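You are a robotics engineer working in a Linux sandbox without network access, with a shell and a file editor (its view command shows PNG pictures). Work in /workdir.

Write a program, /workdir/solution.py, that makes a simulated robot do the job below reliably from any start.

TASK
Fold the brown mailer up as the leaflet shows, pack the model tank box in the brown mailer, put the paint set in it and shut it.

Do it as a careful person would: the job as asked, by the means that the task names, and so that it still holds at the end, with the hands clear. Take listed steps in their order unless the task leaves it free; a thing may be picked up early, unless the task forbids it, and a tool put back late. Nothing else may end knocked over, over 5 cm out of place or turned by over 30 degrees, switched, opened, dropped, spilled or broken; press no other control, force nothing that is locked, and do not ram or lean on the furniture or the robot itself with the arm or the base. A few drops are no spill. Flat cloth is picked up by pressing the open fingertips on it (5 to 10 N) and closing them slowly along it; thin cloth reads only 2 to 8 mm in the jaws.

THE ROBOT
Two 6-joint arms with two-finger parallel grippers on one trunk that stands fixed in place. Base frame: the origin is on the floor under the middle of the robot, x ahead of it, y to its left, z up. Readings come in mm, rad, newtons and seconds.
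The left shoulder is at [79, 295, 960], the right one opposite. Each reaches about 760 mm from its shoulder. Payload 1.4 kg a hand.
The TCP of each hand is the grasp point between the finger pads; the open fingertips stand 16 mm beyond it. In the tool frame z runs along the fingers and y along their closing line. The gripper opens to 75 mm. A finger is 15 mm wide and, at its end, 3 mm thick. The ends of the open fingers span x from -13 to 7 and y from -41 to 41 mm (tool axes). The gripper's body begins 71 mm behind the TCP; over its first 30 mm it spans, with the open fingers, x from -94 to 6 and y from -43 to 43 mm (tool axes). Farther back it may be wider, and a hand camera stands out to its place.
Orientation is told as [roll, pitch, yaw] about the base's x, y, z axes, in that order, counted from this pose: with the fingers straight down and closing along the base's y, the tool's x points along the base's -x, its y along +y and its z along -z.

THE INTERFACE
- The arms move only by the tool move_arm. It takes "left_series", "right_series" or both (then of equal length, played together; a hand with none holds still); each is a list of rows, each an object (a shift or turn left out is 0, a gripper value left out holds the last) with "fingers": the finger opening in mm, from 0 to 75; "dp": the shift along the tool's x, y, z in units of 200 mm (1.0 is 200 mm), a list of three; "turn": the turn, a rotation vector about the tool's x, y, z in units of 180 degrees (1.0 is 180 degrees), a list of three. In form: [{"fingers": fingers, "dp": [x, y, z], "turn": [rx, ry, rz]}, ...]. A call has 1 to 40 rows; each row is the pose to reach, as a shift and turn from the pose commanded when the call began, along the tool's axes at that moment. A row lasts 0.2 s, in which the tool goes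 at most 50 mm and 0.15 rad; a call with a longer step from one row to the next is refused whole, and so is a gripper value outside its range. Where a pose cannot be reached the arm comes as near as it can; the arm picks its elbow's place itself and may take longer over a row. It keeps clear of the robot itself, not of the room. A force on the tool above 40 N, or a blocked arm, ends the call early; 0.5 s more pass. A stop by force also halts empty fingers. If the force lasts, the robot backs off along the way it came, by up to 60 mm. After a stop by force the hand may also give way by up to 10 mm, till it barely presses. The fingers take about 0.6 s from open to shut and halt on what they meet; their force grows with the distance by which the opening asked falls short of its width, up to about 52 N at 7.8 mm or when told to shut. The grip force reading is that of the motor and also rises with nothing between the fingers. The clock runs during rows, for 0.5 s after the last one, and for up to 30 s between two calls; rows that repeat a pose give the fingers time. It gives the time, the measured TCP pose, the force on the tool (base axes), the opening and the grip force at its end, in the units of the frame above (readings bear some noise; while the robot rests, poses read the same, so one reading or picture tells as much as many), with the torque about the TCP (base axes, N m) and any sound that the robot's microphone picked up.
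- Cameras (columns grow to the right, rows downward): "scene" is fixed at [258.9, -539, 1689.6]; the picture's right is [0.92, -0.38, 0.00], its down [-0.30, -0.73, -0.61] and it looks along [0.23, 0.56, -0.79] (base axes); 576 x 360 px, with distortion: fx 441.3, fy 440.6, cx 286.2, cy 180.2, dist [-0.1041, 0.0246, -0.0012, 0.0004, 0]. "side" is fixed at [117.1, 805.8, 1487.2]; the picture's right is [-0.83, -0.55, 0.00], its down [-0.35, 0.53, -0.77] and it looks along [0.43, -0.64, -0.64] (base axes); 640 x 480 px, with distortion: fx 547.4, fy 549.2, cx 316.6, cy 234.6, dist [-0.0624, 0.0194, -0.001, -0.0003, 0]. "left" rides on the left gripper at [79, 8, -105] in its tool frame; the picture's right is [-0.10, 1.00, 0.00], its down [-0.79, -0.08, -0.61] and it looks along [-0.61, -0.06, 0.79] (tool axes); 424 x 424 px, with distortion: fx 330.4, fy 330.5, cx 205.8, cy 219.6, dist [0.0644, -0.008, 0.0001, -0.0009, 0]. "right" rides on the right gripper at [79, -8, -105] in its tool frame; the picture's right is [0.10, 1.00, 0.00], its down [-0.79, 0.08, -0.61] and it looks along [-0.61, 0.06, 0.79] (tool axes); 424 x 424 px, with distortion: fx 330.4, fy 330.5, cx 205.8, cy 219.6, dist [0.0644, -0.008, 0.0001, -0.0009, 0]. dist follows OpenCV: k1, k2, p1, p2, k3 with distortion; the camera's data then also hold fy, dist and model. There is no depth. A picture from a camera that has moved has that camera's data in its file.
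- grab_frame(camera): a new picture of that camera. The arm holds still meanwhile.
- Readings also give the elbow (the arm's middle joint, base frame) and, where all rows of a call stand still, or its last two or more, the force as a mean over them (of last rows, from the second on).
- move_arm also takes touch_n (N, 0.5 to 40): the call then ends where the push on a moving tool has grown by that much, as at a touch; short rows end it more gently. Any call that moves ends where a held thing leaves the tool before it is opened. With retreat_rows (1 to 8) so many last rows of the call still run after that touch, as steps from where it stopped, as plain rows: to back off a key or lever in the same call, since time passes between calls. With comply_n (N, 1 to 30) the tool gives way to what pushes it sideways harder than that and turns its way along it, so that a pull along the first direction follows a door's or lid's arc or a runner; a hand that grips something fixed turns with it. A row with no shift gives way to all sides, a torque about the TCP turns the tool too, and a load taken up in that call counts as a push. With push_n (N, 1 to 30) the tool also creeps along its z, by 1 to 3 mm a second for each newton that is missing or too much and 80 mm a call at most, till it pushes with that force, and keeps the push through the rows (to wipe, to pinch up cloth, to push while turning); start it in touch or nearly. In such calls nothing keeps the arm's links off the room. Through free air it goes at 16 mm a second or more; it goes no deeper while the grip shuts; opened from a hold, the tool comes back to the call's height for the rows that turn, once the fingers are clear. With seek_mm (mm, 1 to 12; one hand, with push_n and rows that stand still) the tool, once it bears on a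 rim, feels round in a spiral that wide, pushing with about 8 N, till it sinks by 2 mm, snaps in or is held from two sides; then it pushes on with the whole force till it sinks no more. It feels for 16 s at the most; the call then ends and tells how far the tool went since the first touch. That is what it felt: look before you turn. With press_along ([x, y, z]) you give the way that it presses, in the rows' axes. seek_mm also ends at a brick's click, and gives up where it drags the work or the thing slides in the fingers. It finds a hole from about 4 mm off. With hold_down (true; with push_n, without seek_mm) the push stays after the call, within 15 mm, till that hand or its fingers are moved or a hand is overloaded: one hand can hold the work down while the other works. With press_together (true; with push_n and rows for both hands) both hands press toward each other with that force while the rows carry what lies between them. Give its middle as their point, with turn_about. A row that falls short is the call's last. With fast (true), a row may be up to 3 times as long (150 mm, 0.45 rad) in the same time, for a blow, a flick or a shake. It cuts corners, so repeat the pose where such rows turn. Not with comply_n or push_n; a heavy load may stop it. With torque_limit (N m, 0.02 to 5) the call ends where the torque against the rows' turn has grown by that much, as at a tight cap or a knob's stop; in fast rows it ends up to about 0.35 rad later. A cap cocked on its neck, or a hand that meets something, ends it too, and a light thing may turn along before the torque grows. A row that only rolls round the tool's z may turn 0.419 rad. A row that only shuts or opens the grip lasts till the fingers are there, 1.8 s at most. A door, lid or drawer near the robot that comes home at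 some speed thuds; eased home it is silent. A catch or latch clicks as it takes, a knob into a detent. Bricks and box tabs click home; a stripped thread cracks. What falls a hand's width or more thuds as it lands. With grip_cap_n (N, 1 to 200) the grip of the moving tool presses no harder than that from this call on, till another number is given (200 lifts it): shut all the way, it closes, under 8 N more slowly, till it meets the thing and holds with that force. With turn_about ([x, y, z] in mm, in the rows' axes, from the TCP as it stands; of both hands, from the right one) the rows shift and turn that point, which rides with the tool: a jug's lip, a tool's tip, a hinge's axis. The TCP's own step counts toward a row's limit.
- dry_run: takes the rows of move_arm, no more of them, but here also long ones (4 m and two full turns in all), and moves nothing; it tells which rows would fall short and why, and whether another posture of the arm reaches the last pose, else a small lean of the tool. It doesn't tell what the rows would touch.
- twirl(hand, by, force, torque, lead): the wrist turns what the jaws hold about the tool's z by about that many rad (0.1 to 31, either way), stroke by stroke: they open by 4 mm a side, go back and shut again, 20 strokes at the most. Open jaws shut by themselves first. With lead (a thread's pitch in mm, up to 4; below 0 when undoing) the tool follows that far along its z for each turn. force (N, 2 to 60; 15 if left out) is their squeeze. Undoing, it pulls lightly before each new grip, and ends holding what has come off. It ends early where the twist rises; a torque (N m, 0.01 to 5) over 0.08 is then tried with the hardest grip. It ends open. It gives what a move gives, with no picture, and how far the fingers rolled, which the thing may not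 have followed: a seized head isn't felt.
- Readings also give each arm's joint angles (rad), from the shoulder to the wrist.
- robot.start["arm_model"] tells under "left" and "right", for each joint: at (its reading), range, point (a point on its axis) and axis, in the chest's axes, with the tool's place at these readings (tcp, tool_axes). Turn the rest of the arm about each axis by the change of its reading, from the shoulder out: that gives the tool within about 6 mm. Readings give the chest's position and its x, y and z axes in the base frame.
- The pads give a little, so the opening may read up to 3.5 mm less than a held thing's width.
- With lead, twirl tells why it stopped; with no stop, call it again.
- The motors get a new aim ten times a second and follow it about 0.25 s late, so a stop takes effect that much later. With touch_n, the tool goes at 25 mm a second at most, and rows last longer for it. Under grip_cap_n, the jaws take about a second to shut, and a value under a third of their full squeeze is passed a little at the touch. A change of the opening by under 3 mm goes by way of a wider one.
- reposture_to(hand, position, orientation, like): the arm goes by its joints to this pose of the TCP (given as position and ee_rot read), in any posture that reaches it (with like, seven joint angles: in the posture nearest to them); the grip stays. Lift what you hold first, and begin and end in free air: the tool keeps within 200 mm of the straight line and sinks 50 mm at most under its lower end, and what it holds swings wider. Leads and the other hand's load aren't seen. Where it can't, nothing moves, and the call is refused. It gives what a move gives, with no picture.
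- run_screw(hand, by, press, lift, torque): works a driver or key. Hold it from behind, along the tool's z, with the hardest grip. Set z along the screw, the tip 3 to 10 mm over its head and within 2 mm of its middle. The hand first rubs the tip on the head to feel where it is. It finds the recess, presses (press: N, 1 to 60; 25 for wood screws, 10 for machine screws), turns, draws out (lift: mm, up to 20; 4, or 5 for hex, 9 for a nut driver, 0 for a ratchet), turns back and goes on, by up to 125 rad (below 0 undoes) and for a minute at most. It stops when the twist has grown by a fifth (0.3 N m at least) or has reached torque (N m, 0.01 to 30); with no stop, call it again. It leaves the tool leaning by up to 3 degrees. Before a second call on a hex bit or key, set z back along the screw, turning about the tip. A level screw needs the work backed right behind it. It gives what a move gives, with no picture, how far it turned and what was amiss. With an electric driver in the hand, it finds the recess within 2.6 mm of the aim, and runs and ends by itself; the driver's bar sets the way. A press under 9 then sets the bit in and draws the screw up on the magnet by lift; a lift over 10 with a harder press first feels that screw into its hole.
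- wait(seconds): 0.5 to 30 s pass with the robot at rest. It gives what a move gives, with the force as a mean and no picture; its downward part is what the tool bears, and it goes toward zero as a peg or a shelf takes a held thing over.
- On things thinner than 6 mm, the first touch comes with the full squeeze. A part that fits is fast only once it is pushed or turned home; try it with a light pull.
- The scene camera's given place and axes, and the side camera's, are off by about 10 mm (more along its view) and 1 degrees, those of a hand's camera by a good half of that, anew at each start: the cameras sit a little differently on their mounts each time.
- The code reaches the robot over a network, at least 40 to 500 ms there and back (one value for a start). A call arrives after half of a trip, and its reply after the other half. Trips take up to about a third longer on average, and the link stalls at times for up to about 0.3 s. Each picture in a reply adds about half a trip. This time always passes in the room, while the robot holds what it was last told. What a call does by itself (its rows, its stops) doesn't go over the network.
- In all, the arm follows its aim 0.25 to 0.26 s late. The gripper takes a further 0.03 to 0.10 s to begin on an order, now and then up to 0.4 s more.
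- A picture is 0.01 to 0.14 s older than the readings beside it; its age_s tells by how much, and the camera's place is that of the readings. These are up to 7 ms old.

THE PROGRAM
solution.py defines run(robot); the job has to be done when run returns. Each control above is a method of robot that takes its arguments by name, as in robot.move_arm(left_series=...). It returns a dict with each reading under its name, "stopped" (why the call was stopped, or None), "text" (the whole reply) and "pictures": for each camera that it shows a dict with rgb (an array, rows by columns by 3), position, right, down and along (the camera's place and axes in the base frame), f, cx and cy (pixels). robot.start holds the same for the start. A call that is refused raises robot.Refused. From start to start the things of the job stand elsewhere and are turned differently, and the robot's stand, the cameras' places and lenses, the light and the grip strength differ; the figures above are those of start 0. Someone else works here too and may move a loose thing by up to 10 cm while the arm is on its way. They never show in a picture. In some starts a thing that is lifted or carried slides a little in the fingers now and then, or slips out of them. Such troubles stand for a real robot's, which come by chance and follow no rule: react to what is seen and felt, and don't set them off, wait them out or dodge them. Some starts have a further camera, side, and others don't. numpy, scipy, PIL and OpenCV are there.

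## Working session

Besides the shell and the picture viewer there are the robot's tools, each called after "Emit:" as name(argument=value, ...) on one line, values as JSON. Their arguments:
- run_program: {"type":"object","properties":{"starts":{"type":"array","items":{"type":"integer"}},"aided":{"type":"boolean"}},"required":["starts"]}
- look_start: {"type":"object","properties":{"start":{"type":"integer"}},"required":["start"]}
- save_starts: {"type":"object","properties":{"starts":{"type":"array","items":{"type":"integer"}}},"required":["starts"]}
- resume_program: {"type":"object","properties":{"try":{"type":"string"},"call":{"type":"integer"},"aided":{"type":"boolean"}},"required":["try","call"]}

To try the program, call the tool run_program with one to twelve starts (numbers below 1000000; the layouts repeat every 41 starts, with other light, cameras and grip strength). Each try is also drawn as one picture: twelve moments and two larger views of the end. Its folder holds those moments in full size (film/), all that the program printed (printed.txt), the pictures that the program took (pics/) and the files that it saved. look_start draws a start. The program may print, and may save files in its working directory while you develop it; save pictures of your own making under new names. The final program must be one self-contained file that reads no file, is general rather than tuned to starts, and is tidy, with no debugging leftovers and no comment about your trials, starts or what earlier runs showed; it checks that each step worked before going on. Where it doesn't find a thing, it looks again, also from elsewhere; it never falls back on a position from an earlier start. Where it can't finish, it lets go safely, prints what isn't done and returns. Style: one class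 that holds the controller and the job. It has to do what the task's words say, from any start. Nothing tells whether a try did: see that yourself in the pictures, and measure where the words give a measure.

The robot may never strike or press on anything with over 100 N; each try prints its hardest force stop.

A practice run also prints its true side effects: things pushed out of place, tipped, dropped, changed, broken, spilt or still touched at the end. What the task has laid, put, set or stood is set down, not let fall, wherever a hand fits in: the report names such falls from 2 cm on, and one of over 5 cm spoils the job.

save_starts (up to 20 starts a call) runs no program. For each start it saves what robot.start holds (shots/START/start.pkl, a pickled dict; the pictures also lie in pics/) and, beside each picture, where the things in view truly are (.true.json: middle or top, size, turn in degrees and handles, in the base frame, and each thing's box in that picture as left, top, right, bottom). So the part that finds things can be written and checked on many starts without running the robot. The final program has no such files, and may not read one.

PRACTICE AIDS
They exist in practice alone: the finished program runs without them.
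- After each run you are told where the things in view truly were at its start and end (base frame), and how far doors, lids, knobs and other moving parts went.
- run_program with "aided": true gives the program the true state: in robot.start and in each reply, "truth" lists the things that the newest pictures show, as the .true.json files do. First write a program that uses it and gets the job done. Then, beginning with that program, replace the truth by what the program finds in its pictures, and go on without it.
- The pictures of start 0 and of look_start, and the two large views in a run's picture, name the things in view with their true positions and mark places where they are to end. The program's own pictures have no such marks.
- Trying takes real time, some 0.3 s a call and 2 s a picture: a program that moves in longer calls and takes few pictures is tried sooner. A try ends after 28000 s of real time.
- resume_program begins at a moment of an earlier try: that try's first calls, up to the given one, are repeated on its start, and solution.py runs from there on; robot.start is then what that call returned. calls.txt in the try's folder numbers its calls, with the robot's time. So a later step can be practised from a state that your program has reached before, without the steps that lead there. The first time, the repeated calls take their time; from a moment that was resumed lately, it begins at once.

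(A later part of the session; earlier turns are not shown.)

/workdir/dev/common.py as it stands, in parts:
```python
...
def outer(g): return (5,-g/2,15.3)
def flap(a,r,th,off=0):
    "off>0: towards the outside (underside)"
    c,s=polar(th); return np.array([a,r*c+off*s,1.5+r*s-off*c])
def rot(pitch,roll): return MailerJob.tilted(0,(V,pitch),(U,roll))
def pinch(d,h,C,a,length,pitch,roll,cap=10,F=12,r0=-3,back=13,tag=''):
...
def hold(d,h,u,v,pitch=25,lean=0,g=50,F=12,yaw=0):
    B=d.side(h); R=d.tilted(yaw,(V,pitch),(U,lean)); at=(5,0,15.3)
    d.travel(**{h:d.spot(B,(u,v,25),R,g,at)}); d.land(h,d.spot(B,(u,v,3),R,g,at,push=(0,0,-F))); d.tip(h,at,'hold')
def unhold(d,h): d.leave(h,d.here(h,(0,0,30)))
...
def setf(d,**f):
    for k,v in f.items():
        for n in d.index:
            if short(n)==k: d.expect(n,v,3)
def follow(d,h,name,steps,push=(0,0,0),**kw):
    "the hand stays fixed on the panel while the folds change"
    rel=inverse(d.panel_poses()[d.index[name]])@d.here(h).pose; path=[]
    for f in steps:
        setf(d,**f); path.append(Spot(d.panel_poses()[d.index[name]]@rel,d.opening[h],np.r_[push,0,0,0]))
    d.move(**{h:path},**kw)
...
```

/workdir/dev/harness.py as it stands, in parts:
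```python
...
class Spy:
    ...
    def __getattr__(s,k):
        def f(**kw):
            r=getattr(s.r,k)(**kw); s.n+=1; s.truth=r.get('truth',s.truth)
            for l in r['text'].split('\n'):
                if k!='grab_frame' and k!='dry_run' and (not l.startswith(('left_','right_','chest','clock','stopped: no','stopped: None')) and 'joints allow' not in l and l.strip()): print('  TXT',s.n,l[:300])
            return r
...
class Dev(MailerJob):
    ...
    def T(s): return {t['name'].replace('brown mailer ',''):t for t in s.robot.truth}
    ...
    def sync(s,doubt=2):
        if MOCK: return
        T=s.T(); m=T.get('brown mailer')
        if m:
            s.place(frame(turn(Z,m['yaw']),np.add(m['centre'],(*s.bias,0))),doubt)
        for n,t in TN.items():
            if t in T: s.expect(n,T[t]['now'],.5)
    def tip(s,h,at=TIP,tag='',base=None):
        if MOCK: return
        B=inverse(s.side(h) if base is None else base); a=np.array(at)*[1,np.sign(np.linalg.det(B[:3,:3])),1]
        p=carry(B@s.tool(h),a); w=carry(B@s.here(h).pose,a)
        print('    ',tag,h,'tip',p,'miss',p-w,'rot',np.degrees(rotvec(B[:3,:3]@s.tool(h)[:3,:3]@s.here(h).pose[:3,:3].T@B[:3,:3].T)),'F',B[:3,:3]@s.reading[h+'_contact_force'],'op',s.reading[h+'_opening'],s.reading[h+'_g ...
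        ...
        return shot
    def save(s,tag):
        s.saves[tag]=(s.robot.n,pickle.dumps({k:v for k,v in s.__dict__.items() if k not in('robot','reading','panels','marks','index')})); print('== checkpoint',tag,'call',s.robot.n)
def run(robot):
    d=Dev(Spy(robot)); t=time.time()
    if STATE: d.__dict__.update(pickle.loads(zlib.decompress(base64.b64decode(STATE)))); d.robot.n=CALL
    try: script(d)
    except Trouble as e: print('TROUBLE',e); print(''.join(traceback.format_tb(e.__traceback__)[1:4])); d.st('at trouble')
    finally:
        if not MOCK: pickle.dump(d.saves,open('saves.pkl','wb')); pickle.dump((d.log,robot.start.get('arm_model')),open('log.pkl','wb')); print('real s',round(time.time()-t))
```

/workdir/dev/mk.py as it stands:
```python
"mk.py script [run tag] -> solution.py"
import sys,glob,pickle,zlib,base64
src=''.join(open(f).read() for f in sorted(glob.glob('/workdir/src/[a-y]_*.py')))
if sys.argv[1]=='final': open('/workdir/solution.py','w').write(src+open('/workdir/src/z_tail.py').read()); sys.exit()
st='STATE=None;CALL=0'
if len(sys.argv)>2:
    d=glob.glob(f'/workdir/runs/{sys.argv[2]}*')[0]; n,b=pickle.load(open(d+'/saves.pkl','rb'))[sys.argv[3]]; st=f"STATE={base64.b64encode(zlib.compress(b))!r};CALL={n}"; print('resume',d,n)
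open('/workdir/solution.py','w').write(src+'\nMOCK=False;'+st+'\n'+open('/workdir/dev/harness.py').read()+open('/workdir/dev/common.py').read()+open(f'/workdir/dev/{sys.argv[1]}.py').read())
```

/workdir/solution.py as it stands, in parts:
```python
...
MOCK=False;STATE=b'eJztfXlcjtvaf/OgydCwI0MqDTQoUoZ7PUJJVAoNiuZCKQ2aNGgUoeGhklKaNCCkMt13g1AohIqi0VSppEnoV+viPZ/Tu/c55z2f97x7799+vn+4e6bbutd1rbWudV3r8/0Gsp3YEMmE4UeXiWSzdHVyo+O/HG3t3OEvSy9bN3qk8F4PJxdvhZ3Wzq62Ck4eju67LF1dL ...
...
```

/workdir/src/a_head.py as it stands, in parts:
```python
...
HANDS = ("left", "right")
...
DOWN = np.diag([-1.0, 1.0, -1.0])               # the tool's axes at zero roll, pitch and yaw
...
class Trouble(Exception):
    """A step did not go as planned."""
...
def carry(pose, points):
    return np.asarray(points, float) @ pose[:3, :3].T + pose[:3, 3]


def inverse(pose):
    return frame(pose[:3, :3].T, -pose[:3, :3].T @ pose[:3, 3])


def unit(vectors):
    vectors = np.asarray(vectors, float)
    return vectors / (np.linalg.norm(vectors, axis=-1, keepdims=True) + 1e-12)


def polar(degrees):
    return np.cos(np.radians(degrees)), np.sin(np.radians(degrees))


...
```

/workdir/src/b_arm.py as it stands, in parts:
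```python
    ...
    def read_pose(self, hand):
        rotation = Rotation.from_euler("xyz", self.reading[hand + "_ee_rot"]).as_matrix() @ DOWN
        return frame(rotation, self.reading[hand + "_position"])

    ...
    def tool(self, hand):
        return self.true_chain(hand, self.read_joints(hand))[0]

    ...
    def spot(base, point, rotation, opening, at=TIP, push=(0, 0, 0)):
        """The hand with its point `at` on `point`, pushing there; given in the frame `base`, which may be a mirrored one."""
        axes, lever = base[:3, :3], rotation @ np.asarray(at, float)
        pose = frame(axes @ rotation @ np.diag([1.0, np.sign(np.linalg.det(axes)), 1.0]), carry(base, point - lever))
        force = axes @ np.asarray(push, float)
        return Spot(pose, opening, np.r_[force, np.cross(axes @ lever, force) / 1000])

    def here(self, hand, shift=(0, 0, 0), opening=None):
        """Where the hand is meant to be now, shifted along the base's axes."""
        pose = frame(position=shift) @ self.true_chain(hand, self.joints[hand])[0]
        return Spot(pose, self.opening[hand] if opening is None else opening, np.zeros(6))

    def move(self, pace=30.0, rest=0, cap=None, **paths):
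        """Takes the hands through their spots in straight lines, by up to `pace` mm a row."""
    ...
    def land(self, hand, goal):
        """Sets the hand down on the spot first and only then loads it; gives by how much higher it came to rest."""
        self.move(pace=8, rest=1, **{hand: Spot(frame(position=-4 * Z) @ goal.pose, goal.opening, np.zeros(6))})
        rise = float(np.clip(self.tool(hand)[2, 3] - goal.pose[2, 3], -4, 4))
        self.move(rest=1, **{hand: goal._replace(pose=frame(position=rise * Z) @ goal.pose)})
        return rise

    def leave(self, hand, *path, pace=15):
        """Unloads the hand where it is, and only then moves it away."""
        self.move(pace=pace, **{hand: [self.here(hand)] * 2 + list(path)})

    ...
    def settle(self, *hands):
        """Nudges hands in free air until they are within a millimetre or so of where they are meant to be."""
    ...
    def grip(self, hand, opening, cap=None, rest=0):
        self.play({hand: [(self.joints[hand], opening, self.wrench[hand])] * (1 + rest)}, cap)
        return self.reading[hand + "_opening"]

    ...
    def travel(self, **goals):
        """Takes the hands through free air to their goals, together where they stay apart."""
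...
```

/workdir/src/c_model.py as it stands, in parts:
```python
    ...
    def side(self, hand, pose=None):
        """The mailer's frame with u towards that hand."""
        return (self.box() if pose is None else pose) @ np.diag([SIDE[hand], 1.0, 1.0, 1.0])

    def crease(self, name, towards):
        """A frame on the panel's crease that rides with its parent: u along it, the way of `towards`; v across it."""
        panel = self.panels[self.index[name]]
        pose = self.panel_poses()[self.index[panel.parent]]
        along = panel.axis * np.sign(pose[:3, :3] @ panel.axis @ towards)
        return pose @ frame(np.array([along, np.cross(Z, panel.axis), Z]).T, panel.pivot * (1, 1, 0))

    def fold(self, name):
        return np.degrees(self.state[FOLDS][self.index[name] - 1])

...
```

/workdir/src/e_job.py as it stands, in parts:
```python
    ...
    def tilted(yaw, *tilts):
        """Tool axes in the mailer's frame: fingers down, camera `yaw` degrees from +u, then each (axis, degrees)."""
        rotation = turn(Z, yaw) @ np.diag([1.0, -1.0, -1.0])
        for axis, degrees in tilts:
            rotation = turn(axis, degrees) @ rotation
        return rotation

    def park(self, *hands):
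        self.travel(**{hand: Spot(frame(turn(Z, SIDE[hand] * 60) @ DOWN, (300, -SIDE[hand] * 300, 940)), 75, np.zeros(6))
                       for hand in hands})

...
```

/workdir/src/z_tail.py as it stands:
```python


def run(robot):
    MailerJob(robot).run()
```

```bash
cd /workdir; cat > dev/s4.py <<'E'
def script(d):
    A,B='right','left'; d.st('',A); d.sync()
    hold(d,B,40,-10)
    C=d.crease('right wing',-X); a=-12; g=45; R=rot(20,-50); e=flap(a,53,d.fold('right wing'),1.5); print(e)
    S=lambda v,z,g=g,o=None:d.spot(C,(a,v,z),R,g if o is None else o,outer(g))
    d.travel(**{A:S(63,28)}); d.move(pace=10,**{A:S(60,5)}); d.settle(A); d.tip(A,outer(g),'before',C)
    for v,z in ((46,5),(44,12),(35,16),(24,18),(24,24)):
        d.move(pace=6,**{A:S(v,z)}); d.tip(A,outer(g),'',C); d.st('',A)
    d.move(pace=8,cap=200,**{A:[S(24,24,20),S(24,24,3,0)]}); g=d.grip(A,0); d.tip(A,outer(3),'firm',C); d.st('f','side'); d.sync()
    if g<0.5: raise Trouble('empty')
    if MOCK: setf(d,rw=40)
    d.save('w2')
    follow(d,A,'right wing',[dict(back=b,lid=0) for b in (10,20,30,40)],pace=15); d.st('up','side'); d.tip(A)
    for b,l in ((42,-10),(48,-20),(58,-32),(70,-45),(90,-60),(105,-70),(120,-80)):
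        follow(d,A,'right wing',[dict(back=b,lid=l)],pace=10); d.st(f'{b} {l}','side'); d.tip(A)
    follow(d,A,'right wing',[dict(back=105,lid=-65),dict(back=90,lid=-50)],pace=10); d.grip(A,30); d.st('free','side')
E
python dev/mk.py s4 034 w1 && python dev/mock.py | grep -E "TROUB|room|ARM|J.:[0-9] |table"
```

```text
resume /workdir/runs/034_start6 89
```

Emit:
resume_program(try="034_start6", call=89, aided=true)

```text
start 6: the program ran to its end; ended at 159 s after 38 calls; force stops 0; side effects: mailer is still touched; mailer right dust is still touched; picture: runs/036_start6/film.png
truly, at the start (base frame, mm): brown mailer middle [359.0, -21.0, 751.0], turned -83.0 degrees; model tank box middle [369.0, 354.0, 760.0], turned -59.0 degrees; brown mailer inside top [363.0, -20.0, 753.0], turned -83.0 degrees; paint set middle [631.0, -86.0, 758.0], turned -169.0 degrees; brown mailer left wall top middle [342.0, 131.0, 751.0], turned to -0.0 degrees (shut 90.0, open 0.0); brown mailer right front ear middle [292.0, -137.0, 751.0], turned to -0.0 degrees (shut 90.0, open 0.0); brown mailer left inner wall middle [338.0, 164.0, 751.0], turned to -0.0 degrees (shut 90.0, open 0.0); brown mailer left outer wall middle [346.0, 97.0, 751.0], turned to 0.0 degrees (shut 90.0, open 0.0); brown mailer right outer wall middle [373.0, -139.0, 751.0], turned to 0.0 degrees (shut 90.0, open 0.0); brown mailer left front ear middle [267.0, 77.0, 751.0], turned to -0.0 degrees (shut 90.0, open 0.0); brown mailer front wall middle [278.0, -30.0, 751.0], turned to 0.0 degrees (shut 90.0, open 0.0); brown mailer right wall top middle [377.0, -173.0, 751.0], turned to -0.0 degrees (shut 90.0, open 0.0); brown mailer right inner wall middle [381.0,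 -206.0, 751.0], turned to -0.0 degrees (shut 90.0, open 0.0); brown mailer left back ear middle [427.0, 95.0, 751.0], turned to 0.0 degrees (shut 90.0, open 0.0); brown mailer right back ear middle [452.0, -119.0, 751.0], turned to 0.0 degrees (shut 90.0, open 0.0); brown mailer back wall middle [441.0, -12.0, 751.0], turned to -0.0 degrees (shut 90.0, open 0.0)
truly, at the end (base frame, mm): brown mailer middle [375.0, -17.0, 751.0], turned -92.0 degrees; model tank box middle [369.0, 354.0, 760.0], turned -59.0 degrees; brown mailer inside top [379.0, -18.0, 753.0], turned -92.0 degrees; paint set middle [652.0, -91.0, 758.0], turned -168.0 degrees; brown mailer right lid wing middle [493.0, -116.0, 838.0], turned to 40.6 degrees (shut 90.0, open 0.0); brown mailer front wall middle [294.0, -14.0, 752.0], turned to 0.2 degrees (shut 90.0, open 0.0); brown mailer left outer wall middle [380.0, 101.0, 752.0], turned to 0.9 degrees (shut 90.0, open 0.0); brown mailer back wall middle [449.0, -20.0, 772.0], turned to 41.8 degrees (shut 90.0, open 0.0); brown mailer left front ear middle [299.0, 93.0, 752.0], turned to 1.3 degrees (shut 90.0, open 0.0); brown mailer right back ear middle [444.0, -128.0, 771.0], turned to 0.2 degrees (shut 90.0, open 0.0); brown mailer left back ear middle [453.0, 87.0, 771.0], turned to -0.8 degrees (shut 90.0, open 0.0); brown mailer left wall top middle [381.0, 135.0, 753.0], turned to 1.0 degrees (shut 90.0, open 0.0); brown mailer lid middle [507.0, -23.0, 827.0], turned to 3.2 degrees (shut 90.0, open 0.0); brown mailer tuck flap middle [561.0, -25.0, 882.0], turned to 0.4 degrees (shut 90.0, open 0.0); brown mailer left inner wall middle [383.0, 168.0, 756.0], turned to 5.1 degrees (shut 90.0, open 0.0); brown mailer right outer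 wall middle [370.0, -136.0, 752.0], turned to 0.2 degrees (shut 90.0, open 0.0)
truly, parts that move: brown mailer left wall top turns from 90 (shut) to 0 (open) degrees: -0 at the start, -0 to 1.1 on the way, 1 at the end; brown mailer right front ear turns from 90 (shut) to 0 (open) degrees: -0 at the start, -0 to -0 on the way, 0 at the end; brown mailer left inner wall turns from 90 (shut) to 0 (open) degrees: -0 at the start, -0 to 5.1 on the way, 5.1 at the end; brown mailer left outer wall turns from 90 (shut) to 0 (open) degrees: 0 at the start, 0 to 3.9 on the way, 0.9 at the end; brown mailer right outer wall turns from 90 (shut) to 0 (open) degrees: 0 at the start, 0 to 0.2 on the way, 0.2 at the end; brown mailer left front ear turns from 90 (shut) to 0 (open) degrees: -0 at the start, -0 to 3.6 on the way, 1.3 at the end; brown mailer front wall turns from 90 (shut) to 0 (open) degrees: 0 at the start, 0 to 0.2 on the way, 0.2 at the end; brown mailer right wall top turns from 90 (shut) to 0 (open) degrees: -0 at the start, -0.8 to -0 on the way, -0.8 at the end
8 -2.5] op 45.1 0.4
[101 t139]  ([387.0, -15.0, 751.0], -85.0, 0) lt=1.0 li=5.1 rw=15.7
      right tip [-11.2  32.7  11.3] miss [ 0.8  8.7 -6.7] rot [ 1.2 -0.5 -1.2] F [-4.3  1.8 -1.6] op 45.1 0.6
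[103 t140]  ([387.0, -15.0, 751.0], -85.0, 0) lt=1.0 li=5.1 rw=22.0
      right tip [-10.1  32.7  15. ] miss [ 1.9  8.7 -9. ] rot [ 1.2 -0.8 -1.2] F [ 2.5  1.8 -0.2] op 45.1 0.9
[105 t142]  ([387.0, -15.0, 751.0], -85.0, 0) back=1.7 lt=1.0 li=5.1 rw=23.1
     firm right tip [-12.6  25.3  24.3] miss [-0.6  1.3  0.3] rot [0.4 0.2 0.1] F [ 5.3 -0.5  1.2] op 2.2 52.4
[108 t144] f ([388.0, -14.0, 751.0], -85.0, 0) lid=-1.0 lt=1.0 li=5.1 rw=40.1
== checkpoint w2 call 108
[110 t147] up ([385.0, -16.0, 752.0], -86.0, 0) back=29.7 lid=8.3 lt=1.0 li=5.1 rw=41.5
      right tip [106.7 131.3  91.8] miss [ 4.4  0.5 -8.1] rot [-1.2 -0.8 -1.9] F [-0.7  4.1 -3.8] op 2.2 51.4
[112 t148] 42 -10 ([385.0, -16.0, 752.0], -86.0, 0) back=29.6 lid=1.1 lt=1.0 li=5.1 rw=41.7
      right tip [107.4 138.9  86.7] miss [ 5.   1.6 -9.7] rot [-0.7 -1.1 -2. ] F [-1.   0.6 -4.4] op 2.2 51.9
[114 t149] 48 -20 ([384.0, -16.0, 752.0], -87.0, 1) back=30.4 lid=-3.2 lt=1.0 li=5.1 rw=41.6
      right tip [108.2 140.3  87.1] miss [  5.9   3.8 -10.8] rot [-0.1 -1.6 -2.3] F [-1.9  2.9 -6.1] op 2.2 51.8
[116 t150] 58 -32 ([382.0, -17.0, 755.0], -88.0, 2) back=31.8 lid=-5.7 lfe=2.1 lo=2.3 lt=1.0 li=5.1 rw=40.3
      right tip [110.5 136.4  91.4] miss [  8.2   6.6 -11.3] rot [ 0.3 -2.1 -2.7] F [ 0.1  5.1 -3.4] op 2.2 51.8
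[118 t151] 70 -45 ([380.0, -19.0, 757.0], -89.0, 3) back=33.6 lid=-7.1 lfe=3.2 lo=3.5 lt=1.0 li=5.1 rw=39.9
      right tip [111.8 129.9  97.7] miss [ 9.5 10.7 -9.8] rot [ 1.2 -2.8 -3.1] F [-1.1  6.3 -5.9] op 2.2 51.9
[120 t153] 90 -60 ([377.0, -20.0, 757.0], -92.0, 4) back=41.1 lid=-7.8 lfe=3.6 lo=3.9 lt=1.0 li=5.1 rw=39.6
      right tip [116.  111.1 110.5] miss [13.7 17.2 -4.6] rot [ 2.4 -3.4 -4.4] F [ 0.6  7.  -5.4] op 2.2 52.0
[122 t154] 105 -70 ([374.0, -21.0, 757.0], -93.0, 4) back=47.0 lid=-7.2 lfe=3.5 lo=3.8 lt=1.0 li=5.1 rw=38.9
      right tip [118.4  93.3 116.7] miss [16.1 19.9  0.2] rot [ 3.3 -3.3 -5.2] F [ 0.1  6.3 -2.2] op 2.2 52.3
[124 t156] 120 -80 ([371.0, -20.0, 756.0], -95.0, 3) back=52.0 lid=-5.9 lfe=3.0 lbe=-0.8 lo=3.5 lt=1.0 li=5.1 rw=37.9
      right tip [120.2  77.7 121.3] miss [17.9 24.   7.8] rot [ 4.2 -2.7 -5.8] F [0.6 4.9 0.6] op 2.2 51.5
[127 t159] free ([375.0, -17.0, 751.0], -92.0, 0) back=41.8 lid=3.2 lfe=1.3 lbe=-0.8 lo=0.9 lt=1.0 li=5.1 rw=40.6
real s 101
```

```bash
cd /workdir
cat >> dev/common.py <<'E'
def hold(d,h,u,v,pitch=25,lean=0,g=50,F=20,yaw=0):
    B=d.side(h); R=d.tilted(yaw,(V,pitch),(U,lean)); at=(5,0,15.3)
    d.travel(**{h:d.spot(B,(u,v,25),R,g,at)}); z=3+d.land(h,d.spot(B,(u,v,3),R,g,at,push=(0,0,-12))); d.tip(h,at,'hold')
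    f=12+np.clip(F-d.reading[h+'_contact_force'][2],0,8)
    d.move(rest=1,**{h:d.spot(B,(u,v,z),R,g,at,push=(0,0,-f))}); d.tip(h,at,'hold')
def insist(d,h,C,p,R,g,at,F,n=3,tol=2,top=12):
    F=np.array(F,float)
    for k in range(n):
        d.move(pace=8,rest=1,**{h:d.spot(C,p,R,g,at,F)})
        a=np.array(at)*[1,np.sign(np.linalg.det(C[:3,:3])),1]; miss=carry(inverse(C)@d.tool(h),a)-p; d.tip(h,at,f'insist {F}',C)
        e=unit(F); m=miss@e
        if m>-tol: break
        F=e*min(top,np.linalg.norm(F)-0.35*m)
def nrm(th): c,s=polar(th); return np.array([0,-s,c])
def rad(th): c,s=polar(th); return np.array([0,c,s])
def raise_wall(d,h,C,a,a0,end,pitch=20,lean=18,g=45,L=60.3,T=5):
    R=rot(pitch,-lean); top=90-lean; e=flap(a,L,a0,1.5); at=outer(g)
    d0=min(14,(e[2]-4)/polar(top)[1]); P=lambda th,dd:flap(a,L,th,1.5)-dd*rad(top)
    d.travel(**{h:d.spot(C,P(a0,d0)+[0,10,22],R,g,at)}); d.move(pace=10,**{h:d.spot(C,P(a0,d0)+[0,7,0],R,g,at)}); d.settle(h); d.tip(h,at,'before',C)
    path=[d.spot(C,P(a0,d0),R,g,at,-3*rad(a0))]
    for th in np.linspace(a0,top,7)[1:]:
        path.append(d.spot(C,P(th,np.interp(th,(30,top),(d0,14))),R,g,at,T*min(1,(th-a0)/30)*nrm(th)-np.interp(th,(30,60),(3,0))*rad(th)))
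    d.move(pace=8,**{h:path}); d.tip(h,at,'arc',C); d.st('arc',h)
    r=L-14; T=T*L/r
    d.move(pace=8,**{h:[d.spot(C,flap(a,r,th,1.5),R,g,at,T*nrm(th)) for th in np.linspace(top,end,5)[1:]]})
    insist(d,h,C,flap(a,r,end,1.5),R,g,at,T*nrm(end)); d.st('end',h)
    d.move(pace=10,**{h:[d.spot(C,flap(a,r,th,1.5),R,g,at) for th in (end-15,end-35)]+[d.spot(C,flap(a,r,end-35,1.5)+30*rad(top),R,g,at)]}); d.st('free',h)
E
cat > dev/s6.py <<'E'
def script(d):
    A,B='right','left'; d.st('',A); d.sync()
    for k in range(3):
        pinch(d,B,d.crease('front',Y),35,60.3,35,36,cap=12,back=8); d.sync()
        if MOCK: setf(d,front=10)
        if d.fold('front')>6: break
    hold(d,A,25,10,pitch=30)
    d.save('f1')
    raise_wall(d,B,d.crease('front',Y),25,d.fold('front'),108); d.sync(); d.tip(A,(5,0,15.3))
    d.park(B); unhold(d,A); d.save('f2')
E
python dev/mk.py s6 034 w1 && python dev/mock.py | grep -E "TROUB|room|ARM|J.:[0-9] |table|BODY"
```

```text
resume /workdir/runs/034_start6 89
hold:733 r n9 J5:24  ARM-2  fing  
land:204 r n5 J7:55  ARM-2  fing base:-1 
land:206 r n3 J7:55  ARM0  fing base:-1 
hold:735 r n2 J7:55  ARM0  fing base:-1 
raise_wall:749 l n16 J5:27 room38 ARM6  fing  
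raise_wall:749 l n3 J4:50 room20   fing front:5 
raise_wall:753 l n13 J4:51 room24 ARM1  fing front:-2 
raise_wall:755 l n4 J4:60  ARM-17  fing  
insist:739 l n2 J4:63  ARM-15  fing  
raise_wall:757 l n7 J4:59  ARM-17  fing  
script:767 l n9 J5:22  ARM30  fing  
```

```bash
cd /workdir; cat > dev/s6.py <<'E'
def script(d):
    A,B='right','left'; d.st('',A); d.sync(); d.park(A)
    for k in range(3):
        pinch(d,B,d.crease('front',Y),35,60.3,35,36,cap=12,back=8); d.sync()
        if MOCK: setf(d,front=10)
        if d.fold('front')>6: break
    hold(d,A,45,8,pitch=38,g=66)
    d.save('f1')
    raise_wall(d,B,d.crease('front',Y),38,d.fold('front'),108,pitch=35); d.sync(); d.tip(A,(5,0,15.3))
    d.park(B); unhold(d,A); d.save('f2')
E
cat > dev/go.sh <<'E'
cd /workdir; python dev/mk.py "$@" && python dev/mock.py | grep -E "TROUB|Error|File|room-|room1?[0-9] |ARM-|ARM1?[0-9] |J.:[0-9] |table-|table[0-9] |BODY"
E
sh dev/go.sh s6 034 w1
```

```text
resume /workdir/runs/034_start6 89
land:204 r n5 J6:50  ARM36 bodytable22 fing base:-1,back:6 | BODY ri:14
land:206 r n3 J6:50  ARM36 bodytable22 fing base:-1,back:6 | BODY ri:14
hold:735 r n2 J6:50  ARM36 bodytable22 fing base:-1,back:6 | BODY ri:14
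raise_wall:749 l n14 J5:33 room17 ARM31  fing  
raise_wall:749 l n3 J4:33 room2   fing front:5 
raise_wall:753 l n13 J4:33 room7   fing front:-1 
leave:211 r n7 J6:50   bodytable22 fing base:-1,back:6 | BODY ri:14
```

```bash
cd /workdir; sed -i 's/108,pitch=35)/108,pitch=35,lean=12)/' dev/s6.py; sh dev/go.sh s6 034 w1
```

```text
resume /workdir/runs/034_start6 89
land:204 r n5 J6:50  ARM36 bodytable22 fing base:-1,back:6 | BODY ri:14
land:206 r n3 J6:50  ARM36 bodytable22 fing base:-1,back:6 | BODY ri:14
hold:735 r n2 J6:50  ARM36 bodytable22 fing base:-1,back:6 | BODY ri:14
raise_wall:749 l n3 J4:36 room16   fing front:6 
leave:211 r n7 J6:50   bodytable22 fing base:-1,back:6 | BODY ri:14
```

Emit:
resume_program(try="034_start6", call=89, aided=true)

```text
start 6: the program ran to its end; ended at 183 s after 44 calls; force stops 0; side effects: none; picture: runs/037_start6/film.png
truly, at the start (base frame, mm): brown mailer middle [359.0, -21.0, 751.0], turned -83.0 degrees; model tank box middle [369.0, 354.0, 760.0], turned -59.0 degrees; brown mailer inside top [363.0, -20.0, 753.0], turned -83.0 degrees; paint set middle [631.0, -86.0, 758.0], turned -169.0 degrees; brown mailer left wall top middle [342.0, 131.0, 751.0], turned to -0.0 degrees (shut 90.0, open 0.0); brown mailer right front ear middle [292.0, -137.0, 751.0], turned to -0.0 degrees (shut 90.0, open 0.0); brown mailer left inner wall middle [338.0, 164.0, 751.0], turned to -0.0 degrees (shut 90.0, open 0.0); brown mailer left outer wall middle [346.0, 97.0, 751.0], turned to 0.0 degrees (shut 90.0, open 0.0); brown mailer right outer wall middle [373.0, -139.0, 751.0], turned to 0.0 degrees (shut 90.0, open 0.0); brown mailer left front ear middle [267.0, 77.0, 751.0], turned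 to -0.0 degrees (shut 90.0, open 0.0); brown mailer front wall middle [278.0, -30.0, 751.0], turned to 0.0 degrees (shut 90.0, open 0.0); brown mailer right wall top middle [377.0, -173.0, 751.0], turned to -0.0 degrees (shut 90.0, open 0.0); brown mailer right inner wall middle [381.0, -206.0, 751.0], turned to -0.0 degrees (shut 90.0, open 0.0); brown mailer left back ear middle [427.0, 95.0, 751.0], turned to 0.0 degrees (shut 90.0, open 0.0); brown mailer right back ear middle [452.0, -119.0, 751.0], turned to 0.0 degrees (shut 90.0, open 0.0); brown mailer back wall middle [441.0, -12.0, 751.0], turned to -0.0 degrees (shut 90.0, open 0.0)
truly, at the end (base frame, mm): brown mailer middle [403.0, -17.0, 751.0], turned -96.0 degrees; model tank box middle [369.0, 354.0, 760.0], turned -59.0 degrees; brown mailer inside top [407.0, -18.0, 753.0], turned -96.0 degrees; paint set middle [662.0, -132.0, 758.0], turned -155.0 degrees; brown mailer right outer wall middle [390.0, -136.0, 752.0], turned to 0.4 degrees (shut 90.0, open 0.0); brown mailer front wall middle [331.0, -10.0, 774.0], turned to 48.2 degrees (shut 90.0, open 0.0); brown mailer right front ear middle [321.0, -117.0, 773.0], turned to -1.2 degrees (shut 90.0, open 0.0); brown mailer back wall middle [484.0, -26.0, 751.0], turned to 0.0 degrees (shut 90.0, open 0.0); brown mailer right back ear middle [472.0, -132.0, 752.0], turned to 0.3 degrees (shut 90.0, open 0.0); brown mailer right wall top middle [387.0, -169.0, 752.0], turned to -0.7 degrees (shut 90.0, open 0.0); brown mailer right inner wall middle [384.0, -201.0, 758.0], turned to 12.2 degrees (shut 90.0, open 0.0); brown mailer left front ear middle [343.0, 97.0, 773.0], turned to 0.1 degrees (shut 90.0, open 0.0); brown mailer left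 outer wall middle [415.0, 101.0, 752.0], turned to 0.0 degrees (shut 90.0, open 0.0); brown mailer lid middle [564.0, -34.0, 752.0], turned to 0.0 degrees (shut 90.0, open 0.0); brown mailer right lid wing middle [554.0, -132.0, 756.0], turned to 10.9 degrees (shut 90.0, open 0.0); brown mailer left back ear middle [494.0, 81.0, 752.0], turned to 0.2 degrees (shut 90.0, open 0.0)
truly, parts that move: brown mailer left wall top turns from 90 (shut) to 0 (open) degrees: -0 at the start, -0 to 1.1 on the way, 0.7 at the end; brown mailer right front ear turns from 90 (shut) to 0 (open) degrees: -0 at the start, -3.3 to -0 on the way, -1.2 at the end; brown mailer left inner wall turns from 90 (shut) to 0 (open) degrees: -0 at the start, -0 to 5.2 on the way, 5.2 at the end; brown mailer left outer wall turns from 90 (shut) to 0 (open) degrees: 0 at the start, 0 to 0.1 on the way, 0 at the end; brown mailer right outer wall turns from 90 (shut) to 0 (open) degrees: 0 at the start, 0 to 0.4 on the way, 0.4 at the end; brown mailer left front ear turns from 90 (shut) to 0 (open) degrees: -0 at the start, -0 to 0.1 on the way, 0.1 at the end; brown mailer front wall turns from 90 (shut) to 0 (open) degrees: 0 at the start, 0 to 92 on the way, 48.2 at the end; brown mailer right wall top turns from 90 (shut) to 0 (open) degrees: -0 at the start, -0.8 to -0 on the way, -0.7 at the end
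[90 t125]  ([387.0, -15.0, 752.0], -85.0, 0) lt=1.1 li=5.1 rt=-0.8 ri=12.1
     press 7.0 left tip [39.1 -5.5  4. ] miss [ 4.1  2.5 -3. ] rot [ 1.2 -0.5  1. ] F [-1.6 -2.  11.5] op 74.6 0.1
     shut left tip [40.  -3.2  3. ] miss [ 5.   6.2 -4.1] rot [ 1.8 -0.8  0.8] F [ 3.4  3.2 17.1] op 69.2 11.4
     rolled left tip [39.2 -1.8  4.3] miss [ 4.2  0.  -7.2] rot [ 0.2 -0.4  0.3] F [ 0.8  2.4 12.4] op 53.8 0.0
[100 t137] rolled ([385.0, -15.0, 751.0], -85.0, 0) front=5.5 lt=1.0 li=5.1 rt=-0.8
[103 t140] pinched  ([385.0, -15.0, 752.0], -85.0, 0) front=5.5 lt=1.0 li=5.1 rt=-0.8
     press 6.6 left tip [39.3 -5.5  4.4] miss [ 4.3  2.5 -2.2] rot [ 1.2 -0.3  1.3] F [-0.1 -3.5 11.4] op 74.4 0.1
     shut left tip [40.3 -3.   2.9] miss [ 5.3  6.2 -3.8] rot [ 1.7 -0.4  0.8] F [ 2.   3.  16.8] op 68.8 9.6
     rolled left tip [40.  -0.1  3.9] miss [ 5.   2.2 -6.8] rot [ 0.7 -0.8  0.1] F [ 0.5  2.8 11.7] op 54.6 0.1
[112 t152] rolled ([385.0, -15.0, 752.0], -85.0, 0) front=15.8 lt=1.0 li=5.1 rt=-0.8
[115 t155] pinched  ([385.0, -15.0, 752.0], -85.0, 0) front=15.8 lt=1.0 li=5.1 rt=-0.8
     hold right tip [45.4  6.3  3.1] miss [ 0.4 -1.7 -0.7] rot [ 0.1 -0.2  0.1] F [ 0.2  0.8 12.3] op 66.0 0.5
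     hold right tip [47.   4.2  0.7] miss [ 2.  -3.8 -3.1] rot [-0.4 -0.6  0.1] F [ 1.3 -1.4 21.3] op 66.0 0.1
== checkpoint f1 call 119
     before left tip [38.6 64.8  4.1] miss [0.6 2.1 0.1] rot [ 0.3  0.2 -0.1] F [ 5.6  2.7 10.2] op 45.0 0.1
     arc left tip [39.4  6.2 49.9] miss [ 1.4 -4.9  3.5] rot [-0.8  0.2  0.6] F [3.4 5.9 0.3] op 44.9 1.9
[125 t172] arc ([386.0, -15.0, 751.0], -85.0, 0) front=81.8 lt=0.9 li=5.2 rt=-0.8 ri=12.1
     insist [ 0.  -6.2 -2. ] left tip [39.4  0.1 44.6] miss [ 1.4 13.  -1.4] rot [ 2.8  0.  -0.9] F [2.2 8.6 4.8] op 45.2 3.0
     insist [  0.  -10.2  -3.3] left tip [ 45.1 -27.6  47. ] miss [  7.1 -14.7   1. ] rot [-2.1 -0.5  1. ] F [2.  7.9 0.9] op 45.1 2.0
[129 t175] end ([404.0, -17.0, 751.0], -96.0, 0) front=92.0 li=5.2 rfe=-2.6 ri=12.2
[131 t178] free ([404.0, -17.0, 751.0], -96.0, 0) front=48.3 rfe=-1.3 ri=12.2 rw=10.9
      right tip [42.8  1.2  1.5] miss [ 0.1  3.9 -2.3] rot [ 0.4  0.3 -1. ] F [ 0.1 -0.4 19. ] op 65.7 0.1
== checkpoint f2 call 133
real s 123
```

```bash
cd /workdir
cat > dev/s7.py <<'E'
def script(d):
    A,B='right','left'; d.st('',B); d.sync()
    hold(d,A,45,8,pitch=38,g=66)
    C=d.crease('front',Y); a=30; R=rot(35,-8); g=45; at=outer(g); r=48
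    S=lambda th,T=0,r=r:d.spot(C,flap(a,r,th,1.5),R,g,at,T*nrm(th))
    d.travel(**{B:d.spot(C,(a,62,60),R,g,at)}); d.move(pace=12,**{B:d.spot(C,(a,55,35),R,g,at)})
    for w in (0,0,30):
        d.move(pace=10,**{B:[S(50),S(65,2),S(80,4.5),S(94,6)]}); d.tip(B,at,'',C); d.st('up',B)
        if w and not MOCK: d.robot.wait(seconds=w); d.st('waited',B)
        d.move(pace=10,**{B:[S(75,2),S(55),d.spot(C,(a,55,35),R,g,at)]}); d.st('free',B)
    d.sync(); d.leave(B,d.here(B,(0,0,40))); d.park(B); d.st('later','side'); unhold(d,A); d.park(A); d.save('f3')
E
sh dev/go.sh s7 037 f2
```

```text
resume /workdir/runs/037_start6 133
land:204 r n5 J6:54   bodytable22 fing base:-1,back:6 | BODY ri:13
land:206 r n3 J6:54   bodytable22 fing base:-1,back:6 | BODY ri:13
hold:735 r n3 J6:54   bodytable22 fing base:-1,back:6 | BODY ri:13
leave:211 r n6 J6:54   bodytable22 fing base:-1,back:6 | BODY ri:13
```

Emit:
resume_program(try="037_start6", call=133, aided=true)

```text
start 6: the program ran to its end; ended at 248 s after 26 calls; force stops 1, the hardest at 40 N; side effects: none; picture: runs/038_start6/film.png
truly, at the start (base frame, mm): brown mailer middle [359.0, -21.0, 751.0], turned -83.0 degrees; model tank box middle [369.0, 354.0, 760.0], turned -59.0 degrees; brown mailer inside top [363.0, -20.0, 753.0], turned -83.0 degrees; paint set middle [631.0, -86.0, 758.0], turned -169.0 degrees; brown mailer left wall top middle [342.0, 131.0, 751.0], turned to -0.0 degrees (shut 90.0, open 0.0); brown mailer right front ear middle [292.0, -137.0, 751.0], turned to -0.0 degrees (shut 90.0, open 0.0); brown mailer left inner wall middle [338.0, 164.0, 751.0], turned to -0.0 degrees (shut 90.0, open 0.0); brown mailer left outer wall middle [346.0, 97.0, 751.0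], turned to 0.0 degrees (shut 90.0, open 0.0); brown mailer right outer wall middle [373.0, -139.0, 751.0], turned to 0.0 degrees (shut 90.0, open 0.0); brown mailer left front ear middle [267.0, 77.0, 751.0], turned to -0.0 degrees (shut 90.0, open 0.0); brown mailer front wall middle [278.0, -30.0, 751.0], turned to 0.0 degrees (shut 90.0, open 0.0); brown mailer right wall top middle [377.0, -173.0, 751.0], turned to -0.0 degrees (shut 90.0, open 0.0); brown mailer right inner wall middle [381.0, -206.0, 751.0], turned to -0.0 degrees (shut 90.0, open 0.0); brown mailer left back ear middle [427.0, 95.0, 751.0], turned to 0.0 degrees (shut 90.0, open 0.0); brown mailer right back ear middle [452.0, -119.0, 751.0], turned to 0.0 degrees (shut 90.0, open 0.0); brown mailer back wall middle [441.0, -12.0, 751.0], turned to -0.0 degrees (shut 90.0, open 0.0)
truly, at the end (base frame, mm): brown mailer middle [404.0, -13.0, 751.0], turned -97.0 degrees; model tank box middle [369.0, 354.0, 760.0], turned -59.0 degrees; brown mailer inside top [408.0, -13.0, 753.0], turned -97.0 degrees; paint set middle [660.0, -132.0, 758.0], turned -156.0 degrees; brown mailer right inner wall middle [381.0, -196.0, 758.0], turned to 12.2 degrees (shut 90.0, open 0.0); brown mailer right wall top middle [385.0, -164.0, 752.0], turned to -0.7 degrees (shut 90.0, open 0.0); brown mailer right front ear middle [319.0, -110.0, 772.0], turned to -1.3 degrees (shut 90.0, open 0.0); brown mailer left inner wall middle [427.0, 172.0, 755.0], turned to 5.4 degrees (shut 90.0, open 0.0); brown mailer left front ear middle [346.0, 103.0, 773.0], turned to 0.1 degrees (shut 90.0, open 0.0); brown mailer right outer wall middle [389.0, -131.0, 752.0], turned to 0.1 degrees (shut 90.0, open 0.0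); brown mailer left wall top middle [423.0, 139.0, 752.0], turned to 0.5 degrees (shut 90.0, open 0.0); brown mailer left outer wall middle [418.0, 106.0, 752.0], turned to 0.1 degrees (shut 90.0, open 0.0); brown mailer right back ear middle [470.0, -129.0, 752.0], turned to 0.3 degrees (shut 90.0, open 0.0); mailer leaflet middle [587.0, 417.0, 883.0], turned -94.0 degrees; brown mailer front wall middle [332.0, -4.0, 773.0], turned to 46.6 degrees (shut 90.0, open 0.0); brown mailer left back ear middle [497.0, 84.0, 752.0], turned to 0.3 degrees (shut 90.0, open 0.0)
truly, parts that move: brown mailer left wall top turns from 90 (shut) to 0 (open) degrees: -0 at the start, -0 to 1.1 on the way, 0.5 at the end; brown mailer right front ear turns from 90 (shut) to 0 (open) degrees: -0 at the start, -8.4 to -0 on the way, -1.3 at the end; brown mailer left inner wall turns from 90 (shut) to 0 (open) degrees: -0 at the start, -0 to 5.4 on the way, 5.4 at the end; brown mailer left outer wall turns from 90 (shut) to 0 (open) degrees: 0 at the start, 0 to 0.3 on the way, 0.1 at the end; brown mailer right outer wall turns from 90 (shut) to 0 (open) degrees: 0 at the start, 0 to 0.2 on the way, 0.1 at the end; brown mailer left front ear turns from 90 (shut) to 0 (open) degrees: -0 at the start, -0 to 0.1 on the way, 0.1 at the end; brown mailer front wall turns from 90 (shut) to 0 (open) degrees: 0 at the start, 0 to 98.2 on the way, 46.6 at the end; brown mailer right wall top turns from 90 (shut) to 0 (open) degrees: -0 at the start, -0.8 to -0 on the way, -0.7 at the end
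[134 t183]  ([402.0, -14.0, 751.0], -97.0, 0) front=52.0 rfe=-1.0 ri=12.2 rw=10.9
  TXT 135 stops so far: 1, the hardest at 40 N
  TXT 136 stops so far: 1, the hardest at 40 N
  TXT 137 stops so far: 1, the hardest at 40 N
     hold right tip [46.2  8.9  2.5] miss [ 1.2  1.  -1.9] rot [ 0.2 -0.7 -0.5] F [-0.9  2.4 11.9] op 65.8 0.4
  TXT 138 stops so far: 1, the hardest at 40 N
     hold right tip [50.1  5.1 -0.7] miss [ 5.1 -2.9 -5.2] rot [-0.2 -1.  -0.9] F [ 0.4  2.  21.2] op 65.7 0.0
  TXT 139 stops so far: 1, the hardest at 40 N
  TXT 140 stops so far: 1, the hardest at 40 N
  TXT 141 stops so far: 1, the hardest at 40 N
      left tip [29.6 -0.3 62.2] miss [-0.4  1.6 12.7] rot [ 0.6 -0.2 -0.1] F [ 1.6 10.2  0.5] op 45.6 3.3
[142 t195] up ([404.0, -13.0, 751.0], -97.0, 0) front=89.3 rfe=-7.0 ri=12.2 rw=10.9
  TXT 143 stops so far: 1, the hardest at 40 N
[144 t198] free ([404.0, -13.0, 751.0], -97.0, 0) front=52.1 rfe=-1.3 ri=12.2 rw=10.9
  TXT 145 stops so far: 1, the hardest at 40 N
      left tip [ 25.6 -47.8  82.3] miss [ -4.4 -45.9  32.8] rot [-9.2  1.7  1.1] F [0.8 2.4 0.5] op 44.5 0.1
[146 t200] up ([404.0, -13.0, 751.0], -97.0, 0) front=52.1 rfe=-1.3 ri=12.2 rw=10.9
  TXT 147 stops so far: 1, the hardest at 40 N
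[148 t203] free ([404.0, -13.0, 751.0], -97.0, 0) front=46.9 rfe=-1.3 ri=12.2 rw=10.9
  TXT 149 stops so far: 1, the hardest at 40 N
      left tip [ 24.7 -49.2  81.1] miss [ -5.3 -47.4  31.6] rot [-9.9  1.8  1. ] F [-1.2 -0.3  0.5] op 44.5 0.0
[150 t205] up ([404.0, -13.0, 751.0], -97.0, 0) front=47.1 rfe=-1.3 ri=12.2 rw=10.9
  TXT 151 stops so far: 1, the hardest at 40 N
[152 t205] waited ([404.0, -13.0, 751.0], -97.0, 0) front=47.1 rfe=-1.3 ri=12.2 rw=10.9
  TXT 153 stops so far: 1, the hardest at 40 N
[154 t238] free ([404.0, -13.0, 751.0], -97.0, 0) front=46.6 rfe=-1.3 ri=12.2 rw=10.9
  TXT 155 stops so far: 1, the hardest at 40 N
  TXT 156 stops so far: 1, the hardest at 40 N
[157 t243] later ([404.0, -13.0, 751.0], -97.0, 0) front=46.6 rfe=-1.3 ri=12.2 rw=10.9
  TXT 158 stops so far: 1, the hardest at 40 N
  TXT 159 stops so far: 1, the hardest at 40 N
== checkpoint f3 call 159
real s 140
```

```bash
cd /workdir
python - <<'E'
s=open('dev/harness.py').read()
s=s.replace("and 'joints allow' not in l","and 'joints allow' not in l and 'stops so far' not in l")
s=s.replace("    def save(s,tag):","""    def resync(s):
        if MOCK: return
        for h in HANDS:
            P=s.aim[h]
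            if np.linalg.norm(s.read_pose(h)[:3,3]-P[:3,3])>11 and not s.wrench[h].any():
                s.reading=s.robot.reposture_to(hand=h,position=P[:3,3].tolist(),orientation=Rotation.from_matrix(P[:3,:3]@DOWN).as_euler('xyz').tolist()); print('resync',h,s.read_pose(h)[:3,3]-P[:3,3])
    def save(s,tag):""")
s=s.replace("d.robot.n=CALL","d.robot.n=CALL; d.resync()")
open('dev/harness.py','w').write(s)
E
cat > dev/s7.py <<'E'
def script(d):
    A,B='right','left'; d.st('',B); d.sync()
    hold(d,A,42,22,pitch=38,g=50)
    C=d.crease('front',Y); a=22; R=rot(35,-5); g=40; at=outer(g); r=50
    S=lambda th,T=0,r=r:d.spot(C,flap(a,r,th,1.5),R,g,at,T*nrm(th))
    d.travel(**{B:d.spot(C,(a,62,60),R,g,at)}); d.move(pace=12,**{B:d.spot(C,(a,55,35),R,g,at)}); d.settle(B)
    rest=50
    for end,w in ((90,0),(90,0),(90,30),(110,0),(125,0),(140,0)):
        ths=np.arange(end,rest,-12)[::-1]; T=lambda th:min(0.18*(th-rest),0.18*(44+.33*(th-92)))
        d.move(pace=10,**{B:[S(rest-3)]+[S(th,T(th)) for th in ths]}); d.tip(B,at,'',C); d.st(f'up {end}',B)
        if w and not MOCK: d.robot.wait(seconds=w); d.st('waited',B)
        rest=.66*(end-19)
        d.move(pace=10,**{B:[S(th,T(th)*.7) for th in ths[::-1]]+[S(rest-15)]}); d.st('free',B); d.sync(); C=d.crease('front',Y)
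        if not MOCK: rest=d.fold('front')
    d.leave(B,d.here(B,(-10,0,40))); d.park(B); unhold(d,A); d.park(A); d.save('f3')
E
sh dev/go.sh s7 037 f2
```

```text
resume /workdir/runs/037_start6 133
land:204 r n5 J6:54   bodytable22 fing base:-1,back:0 | BODY ri:14
land:206 r n3 J6:54   bodytable22 fing base:-1,back:0 | BODY ri:14
hold:741 r n3 J6:54   bodytable22 fing base:-1,back:0 | BODY ri:14
leave:211 r n7 J6:54   bodytable22 fing base:-1,back:0 | BODY ri:14
```

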